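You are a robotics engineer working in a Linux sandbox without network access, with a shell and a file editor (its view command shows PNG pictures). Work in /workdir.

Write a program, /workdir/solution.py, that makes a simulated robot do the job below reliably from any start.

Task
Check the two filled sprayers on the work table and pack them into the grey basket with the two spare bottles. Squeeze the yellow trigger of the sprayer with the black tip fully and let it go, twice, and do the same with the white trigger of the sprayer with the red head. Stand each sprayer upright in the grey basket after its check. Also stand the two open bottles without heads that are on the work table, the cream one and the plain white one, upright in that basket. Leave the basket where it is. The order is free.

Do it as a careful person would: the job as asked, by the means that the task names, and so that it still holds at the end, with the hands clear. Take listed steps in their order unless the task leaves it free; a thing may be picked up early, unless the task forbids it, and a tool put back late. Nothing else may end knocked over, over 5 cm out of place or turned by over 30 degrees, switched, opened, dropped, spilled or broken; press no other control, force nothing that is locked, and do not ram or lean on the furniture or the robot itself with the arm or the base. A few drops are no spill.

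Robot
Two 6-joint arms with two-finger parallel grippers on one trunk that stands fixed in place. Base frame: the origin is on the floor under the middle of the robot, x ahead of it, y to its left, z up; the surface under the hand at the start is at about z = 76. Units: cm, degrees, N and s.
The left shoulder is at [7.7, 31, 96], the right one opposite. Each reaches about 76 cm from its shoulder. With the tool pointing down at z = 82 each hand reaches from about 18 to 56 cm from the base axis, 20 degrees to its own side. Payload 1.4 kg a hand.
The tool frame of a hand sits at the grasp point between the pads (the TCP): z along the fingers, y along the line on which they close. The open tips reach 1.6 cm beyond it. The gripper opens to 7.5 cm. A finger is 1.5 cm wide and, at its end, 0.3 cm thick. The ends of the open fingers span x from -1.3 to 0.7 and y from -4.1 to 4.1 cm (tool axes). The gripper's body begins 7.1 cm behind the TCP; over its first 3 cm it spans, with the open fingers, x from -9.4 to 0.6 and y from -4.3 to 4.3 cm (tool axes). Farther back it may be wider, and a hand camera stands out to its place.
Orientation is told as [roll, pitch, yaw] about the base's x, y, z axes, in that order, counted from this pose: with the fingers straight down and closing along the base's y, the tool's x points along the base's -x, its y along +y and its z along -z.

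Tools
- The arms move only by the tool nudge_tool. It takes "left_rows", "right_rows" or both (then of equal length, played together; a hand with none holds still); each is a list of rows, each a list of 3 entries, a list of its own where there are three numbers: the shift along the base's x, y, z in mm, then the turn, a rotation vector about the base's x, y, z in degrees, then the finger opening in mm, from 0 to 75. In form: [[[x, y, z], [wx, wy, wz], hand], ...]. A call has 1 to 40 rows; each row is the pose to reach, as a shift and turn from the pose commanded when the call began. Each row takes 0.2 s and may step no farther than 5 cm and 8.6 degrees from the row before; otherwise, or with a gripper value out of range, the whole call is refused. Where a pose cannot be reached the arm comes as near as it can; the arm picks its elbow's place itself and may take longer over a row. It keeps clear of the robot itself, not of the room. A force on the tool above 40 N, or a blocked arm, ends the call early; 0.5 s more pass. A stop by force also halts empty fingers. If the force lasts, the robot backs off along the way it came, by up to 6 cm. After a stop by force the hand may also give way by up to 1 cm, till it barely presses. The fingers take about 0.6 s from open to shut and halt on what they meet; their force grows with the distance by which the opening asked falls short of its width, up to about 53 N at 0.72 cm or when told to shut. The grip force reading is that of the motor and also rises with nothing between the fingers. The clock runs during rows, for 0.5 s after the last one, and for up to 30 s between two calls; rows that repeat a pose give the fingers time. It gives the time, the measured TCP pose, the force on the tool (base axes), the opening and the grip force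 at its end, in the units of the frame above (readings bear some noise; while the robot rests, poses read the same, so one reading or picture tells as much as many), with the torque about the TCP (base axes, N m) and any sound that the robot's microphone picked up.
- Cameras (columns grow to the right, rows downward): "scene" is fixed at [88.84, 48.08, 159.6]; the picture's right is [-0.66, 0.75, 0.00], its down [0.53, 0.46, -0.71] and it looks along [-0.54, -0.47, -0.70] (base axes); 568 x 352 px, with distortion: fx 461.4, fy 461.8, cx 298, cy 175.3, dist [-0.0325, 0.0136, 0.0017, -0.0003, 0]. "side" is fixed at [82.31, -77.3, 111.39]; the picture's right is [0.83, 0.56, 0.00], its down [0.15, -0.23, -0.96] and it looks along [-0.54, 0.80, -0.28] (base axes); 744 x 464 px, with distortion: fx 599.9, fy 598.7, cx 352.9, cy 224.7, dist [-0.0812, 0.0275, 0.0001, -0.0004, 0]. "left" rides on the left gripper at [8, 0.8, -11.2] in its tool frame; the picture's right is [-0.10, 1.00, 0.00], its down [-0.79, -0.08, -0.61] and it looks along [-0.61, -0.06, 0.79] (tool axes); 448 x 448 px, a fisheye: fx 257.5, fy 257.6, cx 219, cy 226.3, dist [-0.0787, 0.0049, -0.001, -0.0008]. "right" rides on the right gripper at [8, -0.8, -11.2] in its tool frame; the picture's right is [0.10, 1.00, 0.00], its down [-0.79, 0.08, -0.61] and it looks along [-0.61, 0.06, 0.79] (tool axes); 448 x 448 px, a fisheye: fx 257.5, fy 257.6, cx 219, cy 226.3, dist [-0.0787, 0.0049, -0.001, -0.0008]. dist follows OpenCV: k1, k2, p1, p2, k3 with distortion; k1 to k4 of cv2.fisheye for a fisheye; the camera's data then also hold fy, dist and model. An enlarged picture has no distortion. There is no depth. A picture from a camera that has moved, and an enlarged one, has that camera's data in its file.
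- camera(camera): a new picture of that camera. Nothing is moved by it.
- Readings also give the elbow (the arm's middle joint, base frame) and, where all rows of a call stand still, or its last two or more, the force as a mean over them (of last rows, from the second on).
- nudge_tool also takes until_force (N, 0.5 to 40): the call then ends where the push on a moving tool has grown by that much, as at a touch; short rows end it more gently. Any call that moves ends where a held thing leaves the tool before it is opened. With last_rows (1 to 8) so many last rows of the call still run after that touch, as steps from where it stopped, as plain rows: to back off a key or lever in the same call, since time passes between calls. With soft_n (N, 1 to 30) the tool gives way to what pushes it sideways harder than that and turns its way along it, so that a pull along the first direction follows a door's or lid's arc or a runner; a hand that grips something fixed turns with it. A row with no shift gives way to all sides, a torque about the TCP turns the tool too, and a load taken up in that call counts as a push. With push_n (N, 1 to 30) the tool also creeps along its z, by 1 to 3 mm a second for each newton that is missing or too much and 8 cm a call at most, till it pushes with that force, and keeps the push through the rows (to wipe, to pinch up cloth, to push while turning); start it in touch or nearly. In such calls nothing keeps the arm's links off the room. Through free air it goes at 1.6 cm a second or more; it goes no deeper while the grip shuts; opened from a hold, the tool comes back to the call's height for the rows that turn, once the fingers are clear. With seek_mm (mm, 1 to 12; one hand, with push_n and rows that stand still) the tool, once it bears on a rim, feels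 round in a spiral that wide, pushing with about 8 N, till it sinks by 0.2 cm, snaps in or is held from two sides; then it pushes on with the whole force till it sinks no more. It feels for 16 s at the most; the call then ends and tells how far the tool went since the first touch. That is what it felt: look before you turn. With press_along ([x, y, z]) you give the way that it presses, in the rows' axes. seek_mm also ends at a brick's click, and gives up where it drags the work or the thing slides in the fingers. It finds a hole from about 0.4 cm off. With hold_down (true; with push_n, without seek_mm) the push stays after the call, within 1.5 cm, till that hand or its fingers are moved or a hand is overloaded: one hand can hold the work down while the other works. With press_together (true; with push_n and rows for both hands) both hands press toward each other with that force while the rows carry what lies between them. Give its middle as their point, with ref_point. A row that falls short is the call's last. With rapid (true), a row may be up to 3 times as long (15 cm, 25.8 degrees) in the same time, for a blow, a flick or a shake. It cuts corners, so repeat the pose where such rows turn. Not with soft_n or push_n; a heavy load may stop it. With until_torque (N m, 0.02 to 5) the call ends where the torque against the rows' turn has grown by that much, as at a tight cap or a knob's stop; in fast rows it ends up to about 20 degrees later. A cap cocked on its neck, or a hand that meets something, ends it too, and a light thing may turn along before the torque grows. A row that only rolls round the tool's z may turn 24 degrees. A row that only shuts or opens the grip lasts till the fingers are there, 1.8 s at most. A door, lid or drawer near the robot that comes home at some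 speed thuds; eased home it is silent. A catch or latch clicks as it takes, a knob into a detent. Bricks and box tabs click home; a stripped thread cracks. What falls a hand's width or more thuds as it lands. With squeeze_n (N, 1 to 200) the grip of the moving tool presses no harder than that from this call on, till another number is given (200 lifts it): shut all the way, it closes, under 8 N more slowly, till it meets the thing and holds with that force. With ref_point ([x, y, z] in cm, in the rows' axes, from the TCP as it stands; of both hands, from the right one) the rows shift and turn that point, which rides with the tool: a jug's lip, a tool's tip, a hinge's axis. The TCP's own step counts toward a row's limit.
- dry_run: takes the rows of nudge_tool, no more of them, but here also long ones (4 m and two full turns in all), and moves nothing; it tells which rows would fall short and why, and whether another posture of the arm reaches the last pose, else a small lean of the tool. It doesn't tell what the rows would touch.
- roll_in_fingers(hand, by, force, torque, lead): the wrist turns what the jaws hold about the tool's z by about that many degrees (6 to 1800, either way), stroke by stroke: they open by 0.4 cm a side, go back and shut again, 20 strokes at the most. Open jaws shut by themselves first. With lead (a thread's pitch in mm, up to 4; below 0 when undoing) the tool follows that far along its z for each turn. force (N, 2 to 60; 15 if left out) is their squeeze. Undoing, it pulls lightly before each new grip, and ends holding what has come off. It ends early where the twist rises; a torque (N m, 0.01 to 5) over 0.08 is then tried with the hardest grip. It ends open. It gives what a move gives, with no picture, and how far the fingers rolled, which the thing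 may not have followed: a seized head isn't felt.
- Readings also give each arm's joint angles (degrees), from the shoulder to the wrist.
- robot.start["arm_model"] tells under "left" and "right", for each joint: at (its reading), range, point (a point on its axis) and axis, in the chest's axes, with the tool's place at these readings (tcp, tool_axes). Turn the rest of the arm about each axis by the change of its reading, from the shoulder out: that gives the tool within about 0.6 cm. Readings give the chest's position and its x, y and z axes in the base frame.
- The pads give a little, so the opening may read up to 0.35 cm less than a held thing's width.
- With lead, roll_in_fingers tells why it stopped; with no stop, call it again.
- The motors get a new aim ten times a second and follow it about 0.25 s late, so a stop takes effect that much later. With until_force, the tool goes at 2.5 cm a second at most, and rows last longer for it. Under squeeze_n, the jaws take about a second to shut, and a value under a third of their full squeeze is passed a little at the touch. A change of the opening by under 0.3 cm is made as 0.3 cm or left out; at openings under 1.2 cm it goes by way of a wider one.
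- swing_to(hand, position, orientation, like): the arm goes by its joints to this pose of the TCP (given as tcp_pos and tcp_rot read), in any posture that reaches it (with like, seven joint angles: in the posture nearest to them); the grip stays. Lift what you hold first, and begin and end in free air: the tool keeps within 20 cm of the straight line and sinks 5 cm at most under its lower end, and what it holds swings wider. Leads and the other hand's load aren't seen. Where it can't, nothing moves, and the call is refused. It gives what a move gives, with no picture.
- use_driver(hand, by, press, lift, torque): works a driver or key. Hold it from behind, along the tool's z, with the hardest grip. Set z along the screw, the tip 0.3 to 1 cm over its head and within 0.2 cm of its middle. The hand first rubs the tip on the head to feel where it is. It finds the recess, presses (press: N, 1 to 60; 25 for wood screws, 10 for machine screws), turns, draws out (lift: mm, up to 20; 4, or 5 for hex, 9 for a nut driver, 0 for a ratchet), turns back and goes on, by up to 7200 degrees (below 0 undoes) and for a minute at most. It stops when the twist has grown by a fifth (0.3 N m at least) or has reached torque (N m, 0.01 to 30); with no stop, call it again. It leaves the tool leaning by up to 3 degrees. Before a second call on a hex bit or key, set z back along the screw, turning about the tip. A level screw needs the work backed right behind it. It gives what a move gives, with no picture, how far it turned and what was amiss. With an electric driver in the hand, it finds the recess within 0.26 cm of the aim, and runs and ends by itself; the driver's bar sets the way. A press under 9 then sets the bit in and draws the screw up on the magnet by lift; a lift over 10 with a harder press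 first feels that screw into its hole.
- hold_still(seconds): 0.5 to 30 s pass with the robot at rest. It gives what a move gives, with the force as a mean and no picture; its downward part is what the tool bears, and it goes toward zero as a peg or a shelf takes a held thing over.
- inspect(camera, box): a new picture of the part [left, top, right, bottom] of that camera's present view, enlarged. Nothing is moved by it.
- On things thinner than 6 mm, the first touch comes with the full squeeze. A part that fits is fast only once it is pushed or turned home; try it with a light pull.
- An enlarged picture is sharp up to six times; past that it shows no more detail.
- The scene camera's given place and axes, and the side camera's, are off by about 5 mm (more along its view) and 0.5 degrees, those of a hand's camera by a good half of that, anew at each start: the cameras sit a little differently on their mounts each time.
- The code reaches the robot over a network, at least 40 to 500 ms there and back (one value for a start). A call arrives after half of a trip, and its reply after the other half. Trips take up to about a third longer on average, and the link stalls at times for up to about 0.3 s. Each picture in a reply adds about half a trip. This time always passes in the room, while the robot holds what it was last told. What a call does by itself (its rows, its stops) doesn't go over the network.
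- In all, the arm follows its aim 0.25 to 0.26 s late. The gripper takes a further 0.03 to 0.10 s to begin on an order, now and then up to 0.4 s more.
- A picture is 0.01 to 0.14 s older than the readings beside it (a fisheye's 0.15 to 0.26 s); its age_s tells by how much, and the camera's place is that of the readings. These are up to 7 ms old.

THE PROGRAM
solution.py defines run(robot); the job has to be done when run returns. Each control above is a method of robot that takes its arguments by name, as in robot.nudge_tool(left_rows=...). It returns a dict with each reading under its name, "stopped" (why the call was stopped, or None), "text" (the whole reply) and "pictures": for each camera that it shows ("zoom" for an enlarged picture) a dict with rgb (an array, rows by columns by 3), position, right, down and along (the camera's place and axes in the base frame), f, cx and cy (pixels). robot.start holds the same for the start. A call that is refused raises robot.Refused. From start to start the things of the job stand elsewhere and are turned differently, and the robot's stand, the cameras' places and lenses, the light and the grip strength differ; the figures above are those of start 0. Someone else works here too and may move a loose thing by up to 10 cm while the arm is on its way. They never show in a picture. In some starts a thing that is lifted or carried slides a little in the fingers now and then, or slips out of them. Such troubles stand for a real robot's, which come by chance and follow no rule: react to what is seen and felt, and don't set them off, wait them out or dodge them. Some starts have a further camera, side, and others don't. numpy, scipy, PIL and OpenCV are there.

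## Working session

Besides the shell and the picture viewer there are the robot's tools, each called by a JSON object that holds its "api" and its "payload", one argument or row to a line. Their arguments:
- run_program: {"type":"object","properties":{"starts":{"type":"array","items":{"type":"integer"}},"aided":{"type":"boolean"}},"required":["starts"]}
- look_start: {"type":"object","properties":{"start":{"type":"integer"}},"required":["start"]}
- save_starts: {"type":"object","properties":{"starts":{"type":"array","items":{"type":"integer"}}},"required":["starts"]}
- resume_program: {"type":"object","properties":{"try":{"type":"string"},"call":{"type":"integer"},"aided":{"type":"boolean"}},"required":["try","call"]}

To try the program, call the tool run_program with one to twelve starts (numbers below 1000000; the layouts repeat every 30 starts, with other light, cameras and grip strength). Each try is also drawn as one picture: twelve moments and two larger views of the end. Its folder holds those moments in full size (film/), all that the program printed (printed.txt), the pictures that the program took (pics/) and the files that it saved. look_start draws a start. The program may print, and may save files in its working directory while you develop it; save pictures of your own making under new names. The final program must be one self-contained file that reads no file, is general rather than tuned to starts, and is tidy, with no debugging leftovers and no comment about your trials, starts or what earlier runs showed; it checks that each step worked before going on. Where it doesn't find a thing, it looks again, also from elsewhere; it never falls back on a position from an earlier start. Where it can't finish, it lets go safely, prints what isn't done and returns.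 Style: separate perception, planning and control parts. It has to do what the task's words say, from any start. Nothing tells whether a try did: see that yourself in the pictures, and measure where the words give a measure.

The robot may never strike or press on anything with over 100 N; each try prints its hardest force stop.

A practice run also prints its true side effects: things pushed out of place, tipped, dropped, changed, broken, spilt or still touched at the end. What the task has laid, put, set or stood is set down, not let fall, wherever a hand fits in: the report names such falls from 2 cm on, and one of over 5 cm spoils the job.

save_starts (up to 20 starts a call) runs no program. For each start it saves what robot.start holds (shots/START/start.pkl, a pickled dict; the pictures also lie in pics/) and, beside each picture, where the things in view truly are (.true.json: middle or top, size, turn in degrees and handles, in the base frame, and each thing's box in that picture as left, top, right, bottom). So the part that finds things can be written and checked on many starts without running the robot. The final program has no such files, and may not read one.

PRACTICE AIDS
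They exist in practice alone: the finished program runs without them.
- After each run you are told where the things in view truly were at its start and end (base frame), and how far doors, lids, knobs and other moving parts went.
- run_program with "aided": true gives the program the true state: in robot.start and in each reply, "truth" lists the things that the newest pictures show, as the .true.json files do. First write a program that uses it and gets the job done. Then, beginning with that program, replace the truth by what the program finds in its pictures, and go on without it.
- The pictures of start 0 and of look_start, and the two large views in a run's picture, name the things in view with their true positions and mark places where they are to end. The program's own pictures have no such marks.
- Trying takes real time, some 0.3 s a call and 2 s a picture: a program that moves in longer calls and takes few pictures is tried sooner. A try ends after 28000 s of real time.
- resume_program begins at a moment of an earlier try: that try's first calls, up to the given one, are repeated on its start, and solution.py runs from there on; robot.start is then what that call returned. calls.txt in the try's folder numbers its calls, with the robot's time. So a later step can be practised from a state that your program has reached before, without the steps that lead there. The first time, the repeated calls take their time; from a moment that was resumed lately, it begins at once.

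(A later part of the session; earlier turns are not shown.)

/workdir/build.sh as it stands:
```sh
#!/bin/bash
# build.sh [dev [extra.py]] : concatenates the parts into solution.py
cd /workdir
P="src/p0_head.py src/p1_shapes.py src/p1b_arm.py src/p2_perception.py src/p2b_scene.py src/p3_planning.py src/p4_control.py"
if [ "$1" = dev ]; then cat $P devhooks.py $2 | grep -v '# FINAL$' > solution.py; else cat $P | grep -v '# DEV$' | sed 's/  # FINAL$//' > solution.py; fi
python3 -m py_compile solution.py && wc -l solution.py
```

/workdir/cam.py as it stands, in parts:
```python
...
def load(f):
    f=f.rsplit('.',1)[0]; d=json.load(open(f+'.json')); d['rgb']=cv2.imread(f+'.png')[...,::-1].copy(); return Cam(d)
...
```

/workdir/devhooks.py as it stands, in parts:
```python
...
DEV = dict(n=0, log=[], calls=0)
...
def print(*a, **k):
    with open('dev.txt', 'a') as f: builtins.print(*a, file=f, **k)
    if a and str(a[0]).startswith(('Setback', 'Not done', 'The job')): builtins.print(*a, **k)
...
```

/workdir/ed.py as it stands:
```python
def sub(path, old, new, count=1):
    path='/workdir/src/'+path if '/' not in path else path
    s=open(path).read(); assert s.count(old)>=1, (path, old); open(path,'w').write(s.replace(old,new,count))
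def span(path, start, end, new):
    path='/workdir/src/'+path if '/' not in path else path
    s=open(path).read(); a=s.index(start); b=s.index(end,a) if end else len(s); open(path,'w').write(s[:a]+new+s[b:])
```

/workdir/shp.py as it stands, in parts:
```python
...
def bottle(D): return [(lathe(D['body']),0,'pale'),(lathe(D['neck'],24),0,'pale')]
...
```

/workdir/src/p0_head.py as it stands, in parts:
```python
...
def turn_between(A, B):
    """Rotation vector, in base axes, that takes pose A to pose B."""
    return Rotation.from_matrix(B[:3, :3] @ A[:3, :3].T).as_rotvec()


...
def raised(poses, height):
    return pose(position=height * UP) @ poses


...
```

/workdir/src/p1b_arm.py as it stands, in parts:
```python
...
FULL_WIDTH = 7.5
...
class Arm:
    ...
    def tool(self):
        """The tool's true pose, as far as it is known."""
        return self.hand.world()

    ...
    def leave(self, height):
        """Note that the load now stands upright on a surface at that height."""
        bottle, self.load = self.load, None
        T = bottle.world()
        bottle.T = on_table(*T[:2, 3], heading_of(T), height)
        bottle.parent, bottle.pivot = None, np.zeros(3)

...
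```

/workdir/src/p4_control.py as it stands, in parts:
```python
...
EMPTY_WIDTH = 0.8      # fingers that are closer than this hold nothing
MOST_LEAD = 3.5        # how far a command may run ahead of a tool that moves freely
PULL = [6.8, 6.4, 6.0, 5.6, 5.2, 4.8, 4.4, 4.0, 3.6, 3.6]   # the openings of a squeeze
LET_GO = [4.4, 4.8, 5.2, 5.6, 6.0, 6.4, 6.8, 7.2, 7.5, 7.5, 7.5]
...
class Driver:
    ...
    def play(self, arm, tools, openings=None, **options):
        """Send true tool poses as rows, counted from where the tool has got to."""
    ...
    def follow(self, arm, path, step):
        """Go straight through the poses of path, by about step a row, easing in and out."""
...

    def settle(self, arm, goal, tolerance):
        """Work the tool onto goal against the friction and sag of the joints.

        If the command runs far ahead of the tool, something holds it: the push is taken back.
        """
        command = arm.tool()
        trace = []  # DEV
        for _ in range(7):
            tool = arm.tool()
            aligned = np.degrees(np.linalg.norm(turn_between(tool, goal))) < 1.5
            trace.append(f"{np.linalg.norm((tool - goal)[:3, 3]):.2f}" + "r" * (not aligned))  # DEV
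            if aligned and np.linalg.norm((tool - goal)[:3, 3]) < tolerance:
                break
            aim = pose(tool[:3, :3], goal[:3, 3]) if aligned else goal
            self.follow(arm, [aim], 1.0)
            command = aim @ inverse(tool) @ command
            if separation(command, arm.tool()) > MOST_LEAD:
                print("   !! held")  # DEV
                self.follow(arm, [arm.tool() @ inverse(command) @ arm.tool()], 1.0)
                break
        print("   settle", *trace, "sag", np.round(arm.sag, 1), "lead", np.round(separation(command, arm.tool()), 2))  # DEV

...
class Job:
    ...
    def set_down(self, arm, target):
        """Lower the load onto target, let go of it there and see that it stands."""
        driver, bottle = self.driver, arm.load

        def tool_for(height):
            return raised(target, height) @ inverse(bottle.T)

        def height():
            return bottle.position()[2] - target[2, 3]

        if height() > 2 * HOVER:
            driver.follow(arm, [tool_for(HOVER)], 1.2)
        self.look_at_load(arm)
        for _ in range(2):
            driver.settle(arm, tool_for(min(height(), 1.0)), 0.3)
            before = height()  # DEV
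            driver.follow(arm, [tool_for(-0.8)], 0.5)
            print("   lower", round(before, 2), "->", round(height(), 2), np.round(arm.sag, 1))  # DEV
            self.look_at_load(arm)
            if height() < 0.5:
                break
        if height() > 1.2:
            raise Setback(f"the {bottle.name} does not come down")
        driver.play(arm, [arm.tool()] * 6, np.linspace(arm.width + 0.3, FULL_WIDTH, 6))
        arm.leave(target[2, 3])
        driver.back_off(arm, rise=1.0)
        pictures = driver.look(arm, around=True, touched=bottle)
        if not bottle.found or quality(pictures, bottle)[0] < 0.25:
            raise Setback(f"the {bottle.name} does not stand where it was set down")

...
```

```bash
cd /workdir && python3 - <<'EOF'
import pickle,numpy as np
for n in (42,43,44,45):
    d=pickle.load(open(f'runs/040_start60013/look{n:03d}.pkl','rb'))
    T,par=d['state']['things'][1][:2]
    r,h=d['state']['arms']['left'][:2]
    W=(r@h@T) if par else T
    t=[t for t in d['truth'] if t['name']=='spray bottle' and np.hypot(t['centre'][0]-58.5,t['centre'][1]+4)<3]
    print(n,np.round(W[:3,3],2),round(np.degrees(np.arctan2(W[1,0],W[0,0]))+180),np.round((r@h)[:3,3],2),[(x['centre'],x['yaw'],x['tilt']) for x in t])
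EOF
grep -h "lower\|^PICK" runs/037_start52022/dev.txt runs/037_start60014/dev.txt| cut -c1-100; echo; grep -h "lower\|^PICK" runs/040_start60014/dev.txt| cut -c1-100
```

```text
42 [58.39 -3.74 78.36] 117 [58.9  -4.55 96.43] [([57.9, -3.6, 85.9], 117.0, 1)]
43 [59.58 -4.19 76.4 ] 118 [59.7  -4.91 94.5 ] [([59.0, -4.0, 84.1], 117.0, 1)]
44 [61.47 -5.11 76.3 ] 118 [58.16 -1.41 98.56] [([59.1, -4.1, 84.0], 117.0, 0)]
45 [61.47 -5.11 76.3 ] 118 [ 27.01  29.15 110.73] [([59.1, -4.1, 84.0], 117.0, 0)]
PICK sprayer with the black tip left 1.3 pitch 165 [ 0.8  0.  18.5]
   lower 0.94 -> -0.02 [ 0.3  0.2 -0.1]
   lower -0.02 -> -0.03 [ 0.2  0.2 -0.9]
PICK first open bottle right 1.8 pitch 135 [ 0.   0.  12.8]
   lower 0.9 -> 0.0 [ 0.   0.  -0.3]
   lower 0.0 -> -0.04 [-0.3 -0.3 -1. ]
PICK sprayer with the red head left 1.2 pitch 115 [ 0.8  0.  18.1]
   lower 0.94 -> 0.2 [ 0.6 -1.4  2.1]
   lower 0.2 -> 0.2 [ 0.5 -1.1  1.3]
PICK second open bottle left 1.8 pitch 145 [ 0.   0.  12.8]
   lower 1.12 -> -0.03 [ 0.2 -0.7 -0. ]
   lower -0.03 -> -0.11 [-0.2 -0.2 -0.7]
PICK sprayer with the black tip left 1.5 pitch 160 [ 0.8  0.  18.5]
   lower 0.9 -> -0.09 [ 0.8 -1.2  1.1]
   lower -0.09 -> -0.1 [ 0.9 -1.4  0.3]
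PICK sprayer with the red head right 1.6 pitch 140 [ 1.5  0.  18.4]
   lower 1.22 -> -0.05 [1.6 1.7 1.6]
   lower -0.05 -> -0.03 [1.1 1.4 0.9]
PICK sprayer with the black tip right 1.5 pitch 110 [ 0.8  0.  18. ]
   lower 0.75 -> 0.4 [0.8 0.7 3.3]
   lower 0.4 -> 0.25 [0.5 0.5 2.6]
PICK second open bottle right 1.8 pitch 135 [ 0.   0.  12.8]
   lower 0.96 -> -0.03 [-0.4  0.5 -0.6]
   lower -0.03 -> -0.06 [-0.8  0.3 -1.4]
PICK sprayer with the red head left 1.5 pitch 115 [ 0.8  0.  18.1]
   lower 0.99 -> 0.18 [ 1.  -0.1  3.1]
   lower 0.18 -> 0.11 [0.8 0.  2.4]
PICK first open bottle left 1.8 pitch 145 [ 0.   0.  12.8]
   lower 1.07 -> -0.05 [-0.2  0.9 -0.6]
   lower -0.05 -> -0.08 [-0.5  1.2 -1.4]

PICK second open bottle right 1.6 pitch 115 [ 0.   0.  12.8]
   lower 1.13 -> 0.16 [-0.5  0.3 -1.5]
PICK first open bottle left 1.7 pitch 125 [ 0.   0.  12.8]
   lower 0.9 -> 0.1 [-0.1  0.6 -1.3]
PICK first open bottle right 1.8 pitch 135 [ 0.   0.  12.8]
   lower 0.92 -> -0.05 [-0.5  0.4 -1. ]
PICK sprayer with the black tip right 1.5 pitch 115 [ 0.8  0.  18.1]
   lower 0.8 -> 0.04 [0.7 0.9 3.1]
PICK sprayer with the red head right 1.5 pitch 140 [ 1.5  0.  18.4]
   lower 1.12 -> -0.03 [0.6 1.1 1.3]
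```

```bash
cd /workdir && cat > /tmp/e3.py <<'EOF'
from ed import *
sub('p4_control.py','''    def settle(self, arm, goal, tolerance):''','''    def settle(self, arm, goal, tolerance, most_lead=np.inf):''')
sub('p4_control.py','''        If the command runs far ahead of the tool, something holds it: the push is taken back.
''','''        If the command gains most_lead on the tool, something holds it: the push is taken back.
''')
sub('p4_control.py','> MOST_LEAD:','> most_lead:')
sub('p4_control.py','''MOST_LEAD = 3.5        # how far a command may run ahead of a tool that moves freely
''','')
sub('p4_control.py','''tool_for(min(height(), 1.0)), 0.3)''','''tool_for(min(height(), 1.0)), 0.3, most_lead=2.5)''')
sub('p4_control.py','''        driver.play(arm, [arm.tool()] * 6, np.linspace(arm.width + 0.3, FULL_WIDTH, 6))
        arm.leave(target[2, 3])
''','''        # The weight is eased off the soft joints, so that the hand does not spring as it opens.
        driver.follow(arm, [raised(arm.tool(), -1.6 if bottle.has_head else -0.4)], 0.5)
        arm.leave(target[2, 3])
        held = arm.tool()  # DEV
        driver.play(arm, [arm.tool()] * 6, np.linspace(arm.width + 0.3, FULL_WIDTH, 6))
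        print("   spring", bottle.has_head, np.round((arm.tool() - held)[:3, 3], 1), np.round(np.degrees(np.linalg.norm(turn_between(held, arm.tool()))), 1), np.round(arm.sag, 1))  # DEV
''')
EOF
python3 /tmp/e3.py && sed -n '/def set_down/,/def stand/p' src/p4_control.py | grep -v "# DEV" && ./build.sh dev
```

```text
    def set_down(self, arm, target):
        """Lower the load onto target, let go of it there and see that it stands."""
        driver, bottle = self.driver, arm.load

        def tool_for(height):
            return raised(target, height) @ inverse(bottle.T)

        def height():
            return bottle.position()[2] - target[2, 3]

        if height() > 2 * HOVER:
            driver.follow(arm, [tool_for(HOVER)], 1.2)
        self.look_at_load(arm)
        for _ in range(2):
            driver.settle(arm, tool_for(min(height(), 1.0)), 0.3, most_lead=2.5)
            driver.follow(arm, [tool_for(-0.8)], 0.5)
            self.look_at_load(arm)
            if height() < 0.5:
                break
        if height() > 1.2:
            raise Setback(f"the {bottle.name} does not come down")
        # The weight is eased off the soft joints, so that the hand does not spring as it opens.
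        driver.follow(arm, [raised(arm.tool(), -1.6 if bottle.has_head else -0.4)], 0.5)
        arm.leave(target[2, 3])
        driver.play(arm, [arm.tool()] * 6, np.linspace(arm.width + 0.3, FULL_WIDTH, 6))
        driver.back_off(arm, rise=1.0)
        pictures = driver.look(arm, around=True, touched=bottle)
        if not bottle.found or quality(pictures, bottle)[0] < 0.25:
            raise Setback(f"the {bottle.name} does not stand where it was set down")

    def stand(self, arm, target):
2119 solution.py
```

{"api": "run_program", "payload": {
  "starts": [60013,60014,60004,60017,60012,60024],
  "aided": true
}}

```text
start 60013: the program ran to its end; ended at 482 s after 256 calls; force stops 0; side effects: none; picture: runs/041_start60013/film.png
truly, at the start (base frame, cm): black-tipped spray head trigger middle [42.0, 30.4, 92.4], turned to -0.0 degrees (shut 0.0, open 20.0); spray bottle middle [42.0, 27.0, 83.7], turned -90.0 degrees; grey basket top [53.7, -0.4, 76.3], turned 23.0 degrees; red spray head trigger middle [42.0, -30.5, 92.4], turned to -0.0 degrees (shut 0.0, open 20.0); spray bottle middle [42.0, -27.0, 83.7], turned 90.0 degrees; spray bottle middle [53.8, -39.9, 83.7], turned -1.0 degrees; spray bottle middle [66.1, 29.5, 83.7], turned -159.0 degrees; black-tipped spray head middle [42.0, 27.4, 86.8], turned -90.0 degrees; black-tipped spray head nozzle middle [42.0, 31.9, 96.3], turned to 90.0 degrees (shut 0.0, open 90.0); red spray head middle [42.0, -27.4, 86.8], turned 90.0 degrees; red spray head nozzle middle [42.0, -31.9, 96.3], turned to 90.0 degrees (shut 0.0, open 90.0); basket middle [53.7, -0.4, 81.3], turned 23.0 degrees
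truly, at the end (base frame, cm): black-tipped spray head trigger middle [52.7, -5.5, 92.7], turned to -0.0 degrees (shut 0.0, open 20.0); spray bottle middle [49.5, -7.0, 84.0], turned -154.0 degrees; grey basket top [53.7, -0.4, 76.3], turned 23.0 degrees; red spray head trigger middle [63.0, -4.7, 92.7], turned to -0.0 degrees (shut 0.0, open 20.0); spray bottle middle [59.5, -4.6, 84.0], turned 177.0 degrees; spray bottle middle [49.5, 3.2, 84.0], turned 47.0 degrees; spray bottle middle [60.8, 7.2, 84.0], turned -167.0 degrees; black-tipped spray head middle [49.9, -6.8, 87.1], turned -154.0 degrees; black-tipped spray head nozzle middle [53.9, -4.9, 96.6], turned to 90.0 degrees (shut 0.0, open 90.0)
truly, parts that move: black-tipped spray head trigger turns from 0 (shut) to 20 (open) degrees: -0 at the start, -0 to 20 on the way, -0 at the end; red spray head trigger turns from 0 (shut) to 20 (open) degrees: -0 at the start, -0 to 20 on the way, -0 at the end; black-tipped spray head nozzle turns from 0 (shut) to 90 (open) degrees: 90 at the start, 90 to 90 on the way, 90 at the end; red spray head nozzle turns from 0 (shut) to 90 (open) degrees: 90 at the start, 90 to 90 on the way, 90 at the end
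The job is done.

start 60014: the program ran to its end; ended at 504 s after 254 calls; force stops 0; side effects: none; picture: runs/041_start60014/film.png
truly, at the start (base frame, cm): black-tipped spray head trigger middle [37.0, 30.4, 92.4], turned to -0.0 degrees (shut 0.0, open 20.0); spray bottle middle [37.0, 27.0, 83.7], turned -90.0 degrees; grey basket top [58.0, -3.0, 76.3], turned 11.0 degrees; red spray head trigger middle [37.0, -30.5, 92.4], turned to -0.0 degrees (shut 0.0, open 20.0); spray bottle middle [37.0, -27.0, 83.7], turned 90.0 degrees; spray bottle middle [52.8, -36.6, 83.7], turned -87.0 degrees; spray bottle middle [63.0, 30.2, 83.7], turned -180.0 degrees; black-tipped spray head middle [37.0, 27.4, 86.8], turned -90.0 degrees; red spray head middle [37.0, -27.4, 86.8], turned 90.0 degrees; black-tipped spray head nozzle middle [37.0, 31.9, 96.3], turned to 90.0 degrees (shut 0.0, open 90.0); red spray head nozzle middle [37.0, -31.9, 96.3], turned to 90.0 degrees (shut 0.0, open 90.0); basket middle [58.0, -3.0, 81.3], turned 11.0 degrees
truly, at the end (base frame, cm): black-tipped spray head trigger middle [72.1, -3.8, 92.7], turned to -0.0 degrees (shut 0.0, open 20.0); spray bottle middle [68.9, -5.0, 84.0], turned -159.0 degrees; grey basket top [58.0, -3.0, 76.3], turned 11.0 degrees; red spray head trigger middle [64.8, -0.3, 92.7], turned to -0.0 degrees (shut 0.0, open 20.0); spray bottle middle [61.7, 1.3, 84.0], turned 153.0 degrees; spray bottle middle [56.4, -8.0, 84.0], turned -73.0 degrees; spray bottle middle [48.9, -0.4, 84.0], turned 144.0 degrees
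truly, parts that move: black-tipped spray head trigger turns from 0 (shut) to 20 (open) degrees: -0 at the start, -0 to 20 on the way, -0 at the end; red spray head trigger turns from 0 (shut) to 20 (open) degrees: -0 at the start, -0 to 20 on the way, -0 at the end; black-tipped spray head nozzle turns from 0 (shut) to 90 (open) degrees: 90 at the start, 90 to 90 on the way, 90 at the end; red spray head nozzle turns from 0 (shut) to 90 (open) degrees: 90 at the start, 90 to 90 on the way, 90 at the end; seedling turns from -85 (shut) to 85 (open) degrees: 0 at the start, 0 to 0 on the way, 0 at the end
The job is done.

start 60004: the program ran to its end; ended at 472 s after 310 calls; force stops 0; side effects: none; picture: runs/041_start60004/film.png
truly, at the start (base frame, cm): black-tipped spray head trigger middle [32.0, 30.4, 92.4], turned to -0.0 degrees (shut 0.0, open 20.0); spray bottle middle [32.0, 27.0, 83.7], turned -90.0 degrees; grey basket top [45.9, -1.1, 76.3], turned -19.0 degrees; red spray head trigger middle [32.0, -30.5, 92.4], turned to -0.0 degrees (shut 0.0, open 20.0); spray bottle middle [32.0, -27.0, 83.7], turned 90.0 degrees; spray bottle middle [44.6, -29.4, 83.7], turned -95.0 degrees; spray bottle middle [59.3, 26.9, 83.7], turned -160.0 degrees; black-tipped spray head middle [32.0, 27.4, 86.8], turned -90.0 degrees; red spray head middle [32.0, -27.4, 86.8], turned 90.0 degrees; black-tipped spray head nozzle middle [32.0, 31.9, 96.3], turned to 90.0 degrees (shut 0.0, open 90.0); red spray head nozzle middle [32.0, -31.9, 96.3], turned to 90.0 degrees (shut 0.0, open 90.0); basket middle [45.9, -1.1, 81.3], turned -19.0 degrees
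truly, at the end (base frame, cm): black-tipped spray head trigger middle [42.3, 10.1, 92.7], turned to -0.0 degrees (shut 0.0, open 20.0); spray bottle middle [40.0, 7.5, 84.0], turned -132.0 degrees; grey basket top [46.0, -1.0, 76.3], turned -20.0 degrees; red spray head trigger middle [57.6, -6.2, 92.7], turned to -0.0 degrees (shut 0.0, open 20.0); spray bottle middle [54.4, -7.7, 84.0], turned -154.0 degrees; spray bottle middle [42.0, -4.1, 84.0], turned -59.0 degrees; spray bottle middle [50.9, 2.1, 84.0], turned -172.0 degrees; black-tipped spray head nozzle middle [43.2, 11.2, 96.6], turned to 90.0 degrees (shut 0.0, open 90.0); black-tipped spray head middle [40.3, 7.8, 87.1], turned -132.0 degrees; red spray head middle [54.8, -7.6, 87.1], turned -154.0 degrees; red spray head nozzle middle [58.8, -5.6, 96.6], turned to 90.0 degrees (shut 0.0, open 90.0)
truly, parts that move: black-tipped spray head trigger turns from 0 (shut) to 20 (open) degrees: -0 at the start, -0 to 20 on the way, -0 at the end; red spray head trigger turns from 0 (shut) to 20 (open) degrees: -0 at the start, -0 to 20 on the way, -0 at the end; black-tipped spray head nozzle turns from 0 (shut) to 90 (open) degrees: 90 at the start, 90 to 90 on the way, 90 at the end; red spray head nozzle turns from 0 (shut) to 90 (open) degrees: 90 at the start, 90 to 90 on the way, 90 at the end
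The job is done.

start 60017: the program ran to its end; ended at 372 s after 261 calls; force stops 0; side effects: none; picture: runs/041_start60017/film.png
truly, at the start (base frame, cm): black-tipped spray head trigger middle [37.0, 30.4, 92.4], turned to -0.0 degrees (shut 0.0, open 20.0); spray bottle middle [37.0, 27.0, 83.7], turned -90.0 degrees; grey basket top [42.0, 1.7, 76.3], turned -177.0 degrees; red spray head trigger middle [37.0, -30.5, 92.4], turned to -0.0 degrees (shut 0.0, open 20.0); spray bottle middle [37.0, -27.0, 83.7], turned 90.0 degrees; spray bottle middle [49.0, -23.2, 83.7], turned -175.0 degrees; spray bottle middle [59.8, 25.1, 83.7], turned -160.0 degrees; red spray head middle [37.0, -27.4, 86.8], turned 90.0 degrees; black-tipped spray head nozzle middle [37.0, 31.9, 96.3], turned to 90.0 degrees (shut 0.0, open 90.0); red spray head nozzle middle [37.0, -31.9, 96.3], turned to 90.0 degrees (shut 0.0, open 90.0); black-tipped spray head middle [37.0, 27.4, 86.8], turned -90.0 degrees; basket middle [42.0, 1.7, 81.3], turned -177.0 degrees; sponge middle [60.0, 60.0, 77.6]
truly, at the end (base frame, cm): black-tipped spray head trigger middle [35.9, 10.1, 92.7], turned to -0.0 degrees (shut 0.0, open 20.0); spray bottle middle [33.8, 7.4, 84.0], turned -127.0 degrees; grey basket top [42.0, 1.7, 76.3], turned -177.0 degrees; red spray head trigger middle [55.7, -5.1, 92.7], turned to -0.0 degrees (shut 0.0, open 20.0); spray bottle middle [52.5, -3.9, 84.0], turned 158.0 degrees; spray bottle middle [39.7, -3.0, 84.0], turned -142.0 degrees; spray bottle middle [45.6, 6.1, 84.0], turned 174.0 degrees; black-tipped spray head nozzle middle [36.7, 11.3, 96.6], turned to 90.0 degrees (shut 0.0, open 90.0); black-tipped spray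 head middle [34.0, 7.7, 87.1], turned -127.0 degrees; red spray head middle [52.9, -4.0, 87.1], turned 158.0 degrees; red spray head nozzle middle [57.0, -5.7, 96.6], turned to 90.0 degrees (shut 0.0, open 90.0); basket middle [42.0, 1.7, 81.3], turned -177.0 degrees
truly, parts that move: black-tipped spray head trigger turns from 0 (shut) to 20 (open) degrees: -0 at the start, -0 to 20 on the way, -0 at the end; red spray head trigger turns from 0 (shut) to 20 (open) degrees: -0 at the start, -0 to 20 on the way, -0 at the end; black-tipped spray head nozzle turns from 0 (shut) to 90 (open) degrees: 90 at the start, 90 to 90 on the way, 90 at the end; red spray head nozzle turns from 0 (shut) to 90 (open) degrees: 90 at the start, 90 to 90 on the way, 90 at the end
The job is done.

start 60012: the program ran to its end; ended at 511 s after 334 calls; force stops 0; side effects: none; picture: runs/041_start60012/film.png
truly, at the start (base frame, cm): black-tipped spray head trigger middle [42.0, 30.4, 92.4], turned to -0.0 degrees (shut 0.0, open 20.0); spray bottle middle [42.0, 27.0, 83.7], turned -90.0 degrees; grey basket top [56.8, -2.7, 76.3], turned -88.0 degrees; red spray head trigger middle [42.0, -30.5, 92.4], turned to -0.0 degrees (shut 0.0, open 20.0); spray bottle middle [42.0, -27.0, 83.7], turned 90.0 degrees; spray bottle middle [58.0, -32.4, 83.7], turned -177.0 degrees; spray bottle middle [61.2, 24.5, 83.7], turned -169.0 degrees; red spray head middle [42.0, -27.4, 86.8], turned 90.0 degrees; black-tipped spray head nozzle middle [42.0, 31.9, 96.3], turned to 90.0 degrees (shut 0.0, open 90.0); red spray head nozzle middle [42.0, -31.9, 96.3], turned to 90.0 degrees (shut 0.0, open 90.0); black-tipped spray head middle [42.0, 27.4,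 86.8], turned -90.0 degrees; basket middle [56.8, -2.7, 81.3], turned -88.0 degrees
truly, at the end (base frame, cm): black-tipped spray head trigger middle [66.5, -9.6, 92.7], turned to -0.0 degrees (shut 0.0, open 20.0); spray bottle middle [63.2, -10.6, 84.0], turned -162.0 degrees; grey basket top [56.9, -2.7, 76.3], turned -88.0 degrees; red spray head trigger middle [56.7, 3.5, 92.7], turned to -0.0 degrees (shut 0.0, open 20.0); spray bottle middle [53.7, 5.1, 84.0], turned 151.0 degrees; spray bottle middle [62.0, 1.0, 84.0], turned -176.0 degrees; spray bottle middle [52.5, -6.2, 84.0], turned -170.0 degrees; red spray head middle [54.0, 4.9, 87.1], turned 151.0 degrees; red spray head nozzle middle [58.0, 2.8, 96.6], turned to 90.0 degrees (shut 0.0, open 90.0)
truly, parts that move: black-tipped spray head trigger turns from 0 (shut) to 20 (open) degrees: -0 at the start, -0 to 20 on the way, -0 at the end; red spray head trigger turns from 0 (shut) to 20 (open) degrees: -0 at the start, -0 to 20 on the way, -0 at the end; black-tipped spray head nozzle turns from 0 (shut) to 90 (open) degrees: 90 at the start, 90 to 90 on the way, 90 at the end; red spray head nozzle turns from 0 (shut) to 90 (open) degrees: 90 at the start, 90 to 90 on the way, 90 at the end
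Setback: the sprayer with the black tip has slid in the fingers.
Setback: the right arm stopped in row 10 (right hand): the held thing left the tool; the commanded pose is now the measured one.
The job is done.

start 60024: the program ran to its end; ended at 357 s after 248 calls; force stops 0; side effects: none; picture: runs/041_start60024/film.png
truly, at the start (base frame, cm): black-tipped spray head trigger middle [42.0, 30.5, 92.4], turned to -0.0 degrees (shut 0.0, open 20.0); spray bottle middle [42.0, 27.0, 83.7], turned -90.0 degrees; grey basket top [48.0, -0.3, 76.3], turned 84.0 degrees; red spray head trigger middle [42.0, -30.5, 92.4], turned to -0.0 degrees (shut 0.0, open 20.0); spray bottle middle [42.0, -27.0, 83.7], turned 90.0 degrees; spray bottle middle [60.1, -24.7, 83.7], turned -87.0 degrees; spray bottle middle [61.3, 33.3, 83.7], turned -19.0 degrees; black-tipped spray head middle [42.0, 27.4, 86.8], turned -90.0 degrees; black-tipped spray head nozzle middle [42.0, 31.9, 96.3], turned to 90.0 degrees (shut 0.0, open 90.0); red spray head middle [42.0, -27.4, 86.8], turned 90.0 degrees; red spray head nozzle middle [42.0, -31.9, 96.3], turned to 90.0 degrees (shut 0.0, open 90.0); basket middle [48.0, -0.3, 81.3], turned 84.0 degrees
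truly, at the end (base frame, cm): black-tipped spray head trigger middle [40.7, 5.0, 92.7], turned to -0.0 degrees (shut 0.0, open 20.0); spray bottle middle [43.5, 2.9, 84.0], turned -36.0 degrees; grey basket top [48.0, -0.3, 76.3], turned 84.0 degrees; red spray head trigger middle [39.4, -10.4, 92.7], turned to -0.0 degrees (shut 0.0, open 20.0); spray bottle middle [42.4, -8.7, 84.0], turned 29.0 degrees; spray bottle middle [52.9, -3.2, 84.0], turned -33.0 degrees; spray bottle middle [54.4, 7.8, 84.0], turned -28.0 degrees; red spray head nozzle middle [38.1, -11.1, 96.6], turned to 90.0 degrees (shut 0.0, open 90.0); red spray head middle [42.0, -8.9, 87.1], turned 29.0 degrees; black-tipped spray head nozzle middle [39.6, 5.8, 96.6], turned to 90.0 degrees (shut 0.0, open 90.0); black-tipped spray head middle [43.2, 3.2, 87.1], turned -36.0 degrees
truly, parts that move: black-tipped spray head trigger turns from 0 (shut) to 20 (open) degrees: -0 at the start, -0 to 20 on the way, -0 at the end; red spray head trigger turns from 0 (shut) to 20 (open) degrees: -0 at the start, -0 to 20 on the way, -0 at the end; black-tipped spray head nozzle turns from 0 (shut) to 90 (open) degrees: 90 at the start, 90 to 90 on the way, 90 at the end; red spray head nozzle turns from 0 (shut) to 90 (open) degrees: 90 at the start, 90 to 90 on the way, 90 at the end; seedling turns from -85 (shut) to 85 (open) degrees: 0 at the start, 0 to 0 on the way, 0 at the end; seedling turns from -85 (shut) to 85 (open) degrees: 0 at the start, 0 to 0 on the way, 0 at the end; seedling turns from -85 (shut) to 85 (open) degrees: 0 at the start, 0 to 0 on the way, 0 at the end
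The job is done.
```

```bash
cd /workdir && python3 sm.py runs/041_* | cut -c1-200; grep -h "spring True" runs/041_*/dev.txt; grep -h "spring False" runs/041_*/dev.txt; grep -n -B14 -A28 "has slid" runs/041_start60012/dev.txt | cut -c1-150 | grep -v "[-:] [0-9]\.[0-9][0-9]/"
```

```text
== runs/041_start60004
PICK black left 1.4 p10 g1.82
CHECK black left 1.8 sq4.75/20.0/53.2/1 sq4.71/20.0/54.6/1
PICK red right 1.3 p10 g1.82
CHECK red right 1.7 sq4.75/20.0/53.9/1 sq4.75/20.0/53.7/1
PICK red right 1.7 p45 g1.82
PICK first left 1.8 p35 g3.5
PICK second right 1.9 p35 g3.53
PICK black right 1.5 p65 unsettled0.36 g1.82
The job is done.
== runs/041_start60012
CHECK red right 2.0 sq4.75/20.0/55.6/1 sq4.74/20.0/55.4/1
CHECK black left 2.0 sq4.74/20.0/55.4/1 sq4.74/18.0/55.1/1
PICK second right 1.7 p55 g3.62
PICK black right 1.5 p70 g1.82 unsettled0.73
Setback: the sprayer with the black tip has slid in the fingers.
 !! ["right hand out of reach, approached as far as the arm can: row 1 (row 1: the arm can'
PICK first left 1.7 p45 g3.5
PICK black right 1.0 p70 g1.82
Setback: the right arm stopped in row 10 (right hand): the held thing left the tool; the commanded pose is now the measured one.
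PICK black right 1.2 p60 g1.82
PICK red left 1.5 p70 g1.82
The job is done.
== runs/041_start60013
CHECK red right 2.0 sq4.75/20.0/52.1/1 sq4.77/20.0/51.3/1
CHECK black left 2.0 sq4.77/20.0/48.4/1 sq4.75/20.0/51.6/1
PICK second left 1.7 p55 g3.51
PICK first right 1.8 p45 g3.51
PICK red left 1.3 p70 g1.84
PICK black right 1.4 p75 g1.84 unsettled0.34
The job is done.
== runs/041_start60014
CHECK red right 1.8 sq4.77/20.0/49.8/1 sq4.71/20.0/52.9/1
CHECK black left 1.8 sq4.79/20.0/52.4/1 sq4.77/20.0/51.5/1
PICK black right 1.5 p70 g1.82
PICK second right 1.8 p45 g3.4
PICK red left 1.5 p65 g1.82
PICK first left 1.8 p35 g3.44
The job is done.
== runs/041_start60017
CHECK red right 1.8 unsettled0.4 sq4.75/22.0/49.1/1 sq4.75/20.0/49.2/1
CHECK black left 1.8 sq4.79/20.0/48.9/1 sq4.75/20.0/49.2/1
PICK first left 1.8 p35 g3.56
PICK red left 1.6 p60 g1.84
PICK second right 1.9 p35 g3.38
PICK black right 1.6 p60 g1.84
The job is done.
== runs/041_start60024
CHECK red right 2.0 sq4.74/20.0/57.0/1 sq4.74/20.0/57.4/1
CHECK black left 2.0 sq4.74/18.0/57.0/1 sq4.74/18.0/57.3/1
PICK second left 1.8 p35 g3.48
PICK first right 1.7 p45 g3.51
PICK red right 1.4 p25n g1.81
PICK black left 1.3 p30n g1.85
The job is done.
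   spring True [ 0.4 -0.1 -1.5] 0.4 [-0.1  0.  -0.2]
   spring True [-0.3 -0.1  0.1] 0.8 [ 0.4  0.4 -1.8]
   spring True [0.6 0.2 0.2] 2.2 [-0.3  0.   0.2]
   spring True [0.5 0.5 0.7] 2.7 [-0.3 -0.2 -0.2]
   spring True [ 0.  -0.1  0.2] 0.2 [ 0.1 -0.6 -3.9]
   spring True [0.7 0.2 1. ] 3.0 [-0.5 -8.9  7.4]
   spring True [ 0.3 -0.2  0.8] 2.0 [-0.1  0.5 -0.3]
   spring True [ 0.4 -0.3  0.8] 2.4 [-0.2 -0.1 -0.7]
   spring True [0.1 0.1 0.4] 1.2 [0.4 0.1 0.9]
   spring True [0.6 0.3 1.3] 3.4 [-0.5  0.2 -0.1]
   spring True [ 0.6 -0.2  1. ] 3.1 [-0.3  0.2 -0.7]
   spring True [ 0.5 -0.3  0.6] 2.3 [ 0.1 -0.6 -0.5]
   spring True [0.3 0.6 0.4] 2.4 [ 0.4 -0.2  0.2]
   spring True [ 1.1  0.6 -0.2] 3.1 [0.3 0.2 0.2]
   spring True [ 0.8 -0.6  0. ] 2.8 [ 0.1 -0.9  0. ]
   spring False [-0.3  0.2 -0.6] 0.8 [ 0.1 -0.  -0.5]
   spring False [0.1 0.1 0.1] 0.2 [-0.9 -0.6 -1.4]
   spring False [-0.   0.1  0.1] 0.2 [-0.3 -0.5 -2.1]
   spring False [-0.2  0.2 -0.5] 0.7 [-0.1  0.4 -0.4]
   spring False [-0.4  0.1 -1.1] 1.3 [-0.3 -0.4 -0.8]
   spring False [-0.2 -0.2 -0.8] 1.0 [ 0.2 -0.1 -0.1]
   spring False [ 0.1 -0.1  0.1] 0.2 [-1.3  0.2 -1.7]
   spring False [-0.5  0.3 -0.7] 1.2 [-0.8  0.8 -1.1]
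   spring False [0.1 0.  0.1] 0.2 [-0.7 -0.  -1.7]
   spring False [-0.3 -0.3 -0.9] 1.3 [ 0.1 -0.2 -0.2]
   spring False [ 0.  -0.   0.1] 0.1 [-0.5 -0.5 -1.3]
   spring False [-0.4 -0.2 -0.9] 1.2 [ 0.1  0.1 -0.5]
147-   agree r 0.74 step [ 0.2 -0.  -0.1 -0.5  0.1  0. ]
148-  look027 c133 
149-   settle 5.14r 0.34 0.16 sag [-0.1 -0.1 -0.7] lead 0.56
151-   agree r 0.55 step [ 0.   0.1 -0.  -0.3  0.1 -0.1]
152-  look028 c136 
153-   gripped 1.82 40.7
154-   settle 2.06r 1.93r 1.09r 0.95r 0.81r 0.76 0.73 sag [ 0.  -0.5 -1.5] lead 3.06
157-   agree r 0.00 step [-0.1  0.2  0.1 -0.3  0.2 -0.1]
158-  look029 c148 lack tip[0.2, -0.2, -0.1] tilt 0/0
159-   load 1.81 [ 1.570e+00 -2.000e-02  2.081e+01] 108 z 75.98 q [0.81 0.49]
160:Setback: the sprayer with the black tip has slid in the fingers.
163-   agree r 0.00 step [-0.1  0.2  0.1 -0.3  0.1 -0. ]
164-  look030 c152 lack tip[0.2, -0.3, -0.1] tilt 0/0
165-   load 1.81 [ 1.600e+00 -2.000e-02  2.081e+01] 108 z 75.99 q [0.82 0.5 ]
166-   settle 0.11 sag [ 0.  -0.5 -1.5] lead 0.0
167-   lower -0.01 -> -0.13 [ 0.1 -0.5 -2.2]
170-   agree r 0.00 step [-0.2  0.2  0.1 -0.2  0.1 -0. ]
171-  look031 c156 lack tip[0.3, -0.3, -0.2] tilt 0/0
172-   load 1.81 [ 1.58 -0.04 20.79] 108 z 75.9 q [0.82 0.48]
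173-   !! ["right hand out of reach, approached as far as the arm can: row 1 (row 1: the arm can't take that pose from this posture; short by 0.0 cm a
174-   spring True [ 0.  -0.1  0.2] 0.2 [ 0.1 -0.6 -3.9]
177-   agree r 0.60 step [ 0.   0.2  0.1 -0.3 -0.3  0.2]
178-  look032 c162 
182-   agree l 0.74 step [-0.1  0.   0.  -0.1 -0.  -0.2]
183-   agree r 0.72 step [-0.  -0.  -0.  -0.1 -0.5 -0.2]
184-  look033 c168 
185-PICK first open bottle left 1.7 pitch 135 [ 0.   0.  12.8]
188-   agree l 0.69 step [-0.2 -0.1 -0.1  0.   0.2 -0.3]
```

```bash
cd /workdir && grep -n -B22 -A30 "left the tool" runs/041_start60012/dev.txt | cut -c1-170 | grep -v "[-:] [0-9]\.[0-9][0-9]/"; cat runs/041_start60012/printed.txt | tail -5
```

```text
227-   agree l 0.60 step [ 0.1  0.   0.2  0.3  0.4 -0.2]
228-  look041 c210 
229-PICK sprayer with the black tip right 1.0 pitch 110 [ 0.8  0.  18. ]
232-   agree r 0.82 step [ 0.2 -0.2 -0.2  0.2 -0.  -0.1]
233-  look042 c216 
236-   agree r 0.77 step [ 0.  -0.  -0.1 -0.4  0.2 -0.1]
237-  look043 c220 
238-   settle 5.05r 0.21 sag [-0.1 -0.  -0.6] lead 0.29
240-   agree r 0.56 step [ 0.1  0.  -0.   0.   0.1  0.1]
241-  look044 c222 
242-   gripped 1.82 44.7
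243-   settle 2.05r 1.82r 0.74 0.65 sag [0.  0.5 4.6] lead 3.37
246-   agree r 0.00 step [ 0.2  0.1  0.1  0.   0.  -0.3]
247-  look045 c230 lack tip[0.2, -0.2, 0.3] tilt 1/1
248-   load 1.82 [ 6.700e-01 -1.000e-02  1.803e+01] 110 z 77.6 q [0.55 0.66]
249:Setback: the right arm stopped in row 10 (right hand): the held thing left the tool; the commanded pose is now the measured one.
256-   agree l 0.74 step [-0.   0.   0.   0.2 -0.3  0. ]
257-   agree r 0.69 step [-0.  -0.  -0.  -0.1 -0.6 -0.2]
258-  look046 c239 
259-PICK sprayer with the black tip right 1.2 pitch 120 [ 0.8  0.  18.2]
262-   agree r 0.83 step [ 0.2 -0.1 -0.2  0.3 -0.1 -0.1]
263-  look047 c243 
266-   agree r 0.85 step [ 0.1 -0.  -0.1 -0.3  0.  -0. ]
267-  look048 c247 
268-   settle 5.25 0.37r 0.24 sag [-0.5 -8.7  7.3] lead 0.71
270-   agree r 0.88 step [ 0.   0.  -0.   0.   0.2 -0. ]
271-  look049 c250 
272-   gripped 1.82 43.1
273-   settle 2.23r 1.68r 1.28 0.69 sag [-0.5 -7.9 13.1] lead 3.72
276-   agree r 0.00 step [ 0.2  0.2  0.2  0.1 -0.1 -0.5]
277-  look050 c258 lack tip[0.2, -0.2, 0.3] tilt 1/1
278-   load 1.82 [ 0.93 -0.02 18.21] 120 z 77.55 q [0.86 0.65]
Setback: the sprayer with the black tip has slid in the fingers.
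Setback: the right arm stopped in row 10 (right hand): the held thing left the tool; the commanded pose is now the measured one.
The job is done.
```

```bash
cd /workdir && cat > /tmp/e4.py <<'EOF'
from ed import *
sub('p4_control.py','''        # The weight is eased off the soft joints, so that the hand does not spring as it opens.
        driver.follow(arm, [raised(arm.tool(), -1.6 if bottle.has_head else -0.4)], 0.5)
''','''        if bottle.has_head:   # ease its weight off the soft joints, or the hand springs as it opens
            driver.follow(arm, [raised(arm.tool(), -1.6)], 0.5)
''')
EOF
python3 /tmp/e4.py && ./build.sh dev && export OMP_NUM_THREADS=1 && (python3 t20.py 0 15 0 > /tmp/a.txt 2>&1 &  python3 t20.py 15 30 0 > /tmp/b.txt 2>&1; wait); cat /tmp/a.txt /tmp/b.txt | awk '{print $2}' | sort | uniq -c; rm -rf src_bak8; cp -r src src_bak8; ./build.sh; awk 'length>100' solution.py; grep -n "DEV\|FINAL\|dev_\|truth" solution.py; python3 -m pyflakes solution.py 2>&1 | head
```

```text
2119 solution.py
     30 ok
2034 solution.py
python3.13: No module named pyflakes
```

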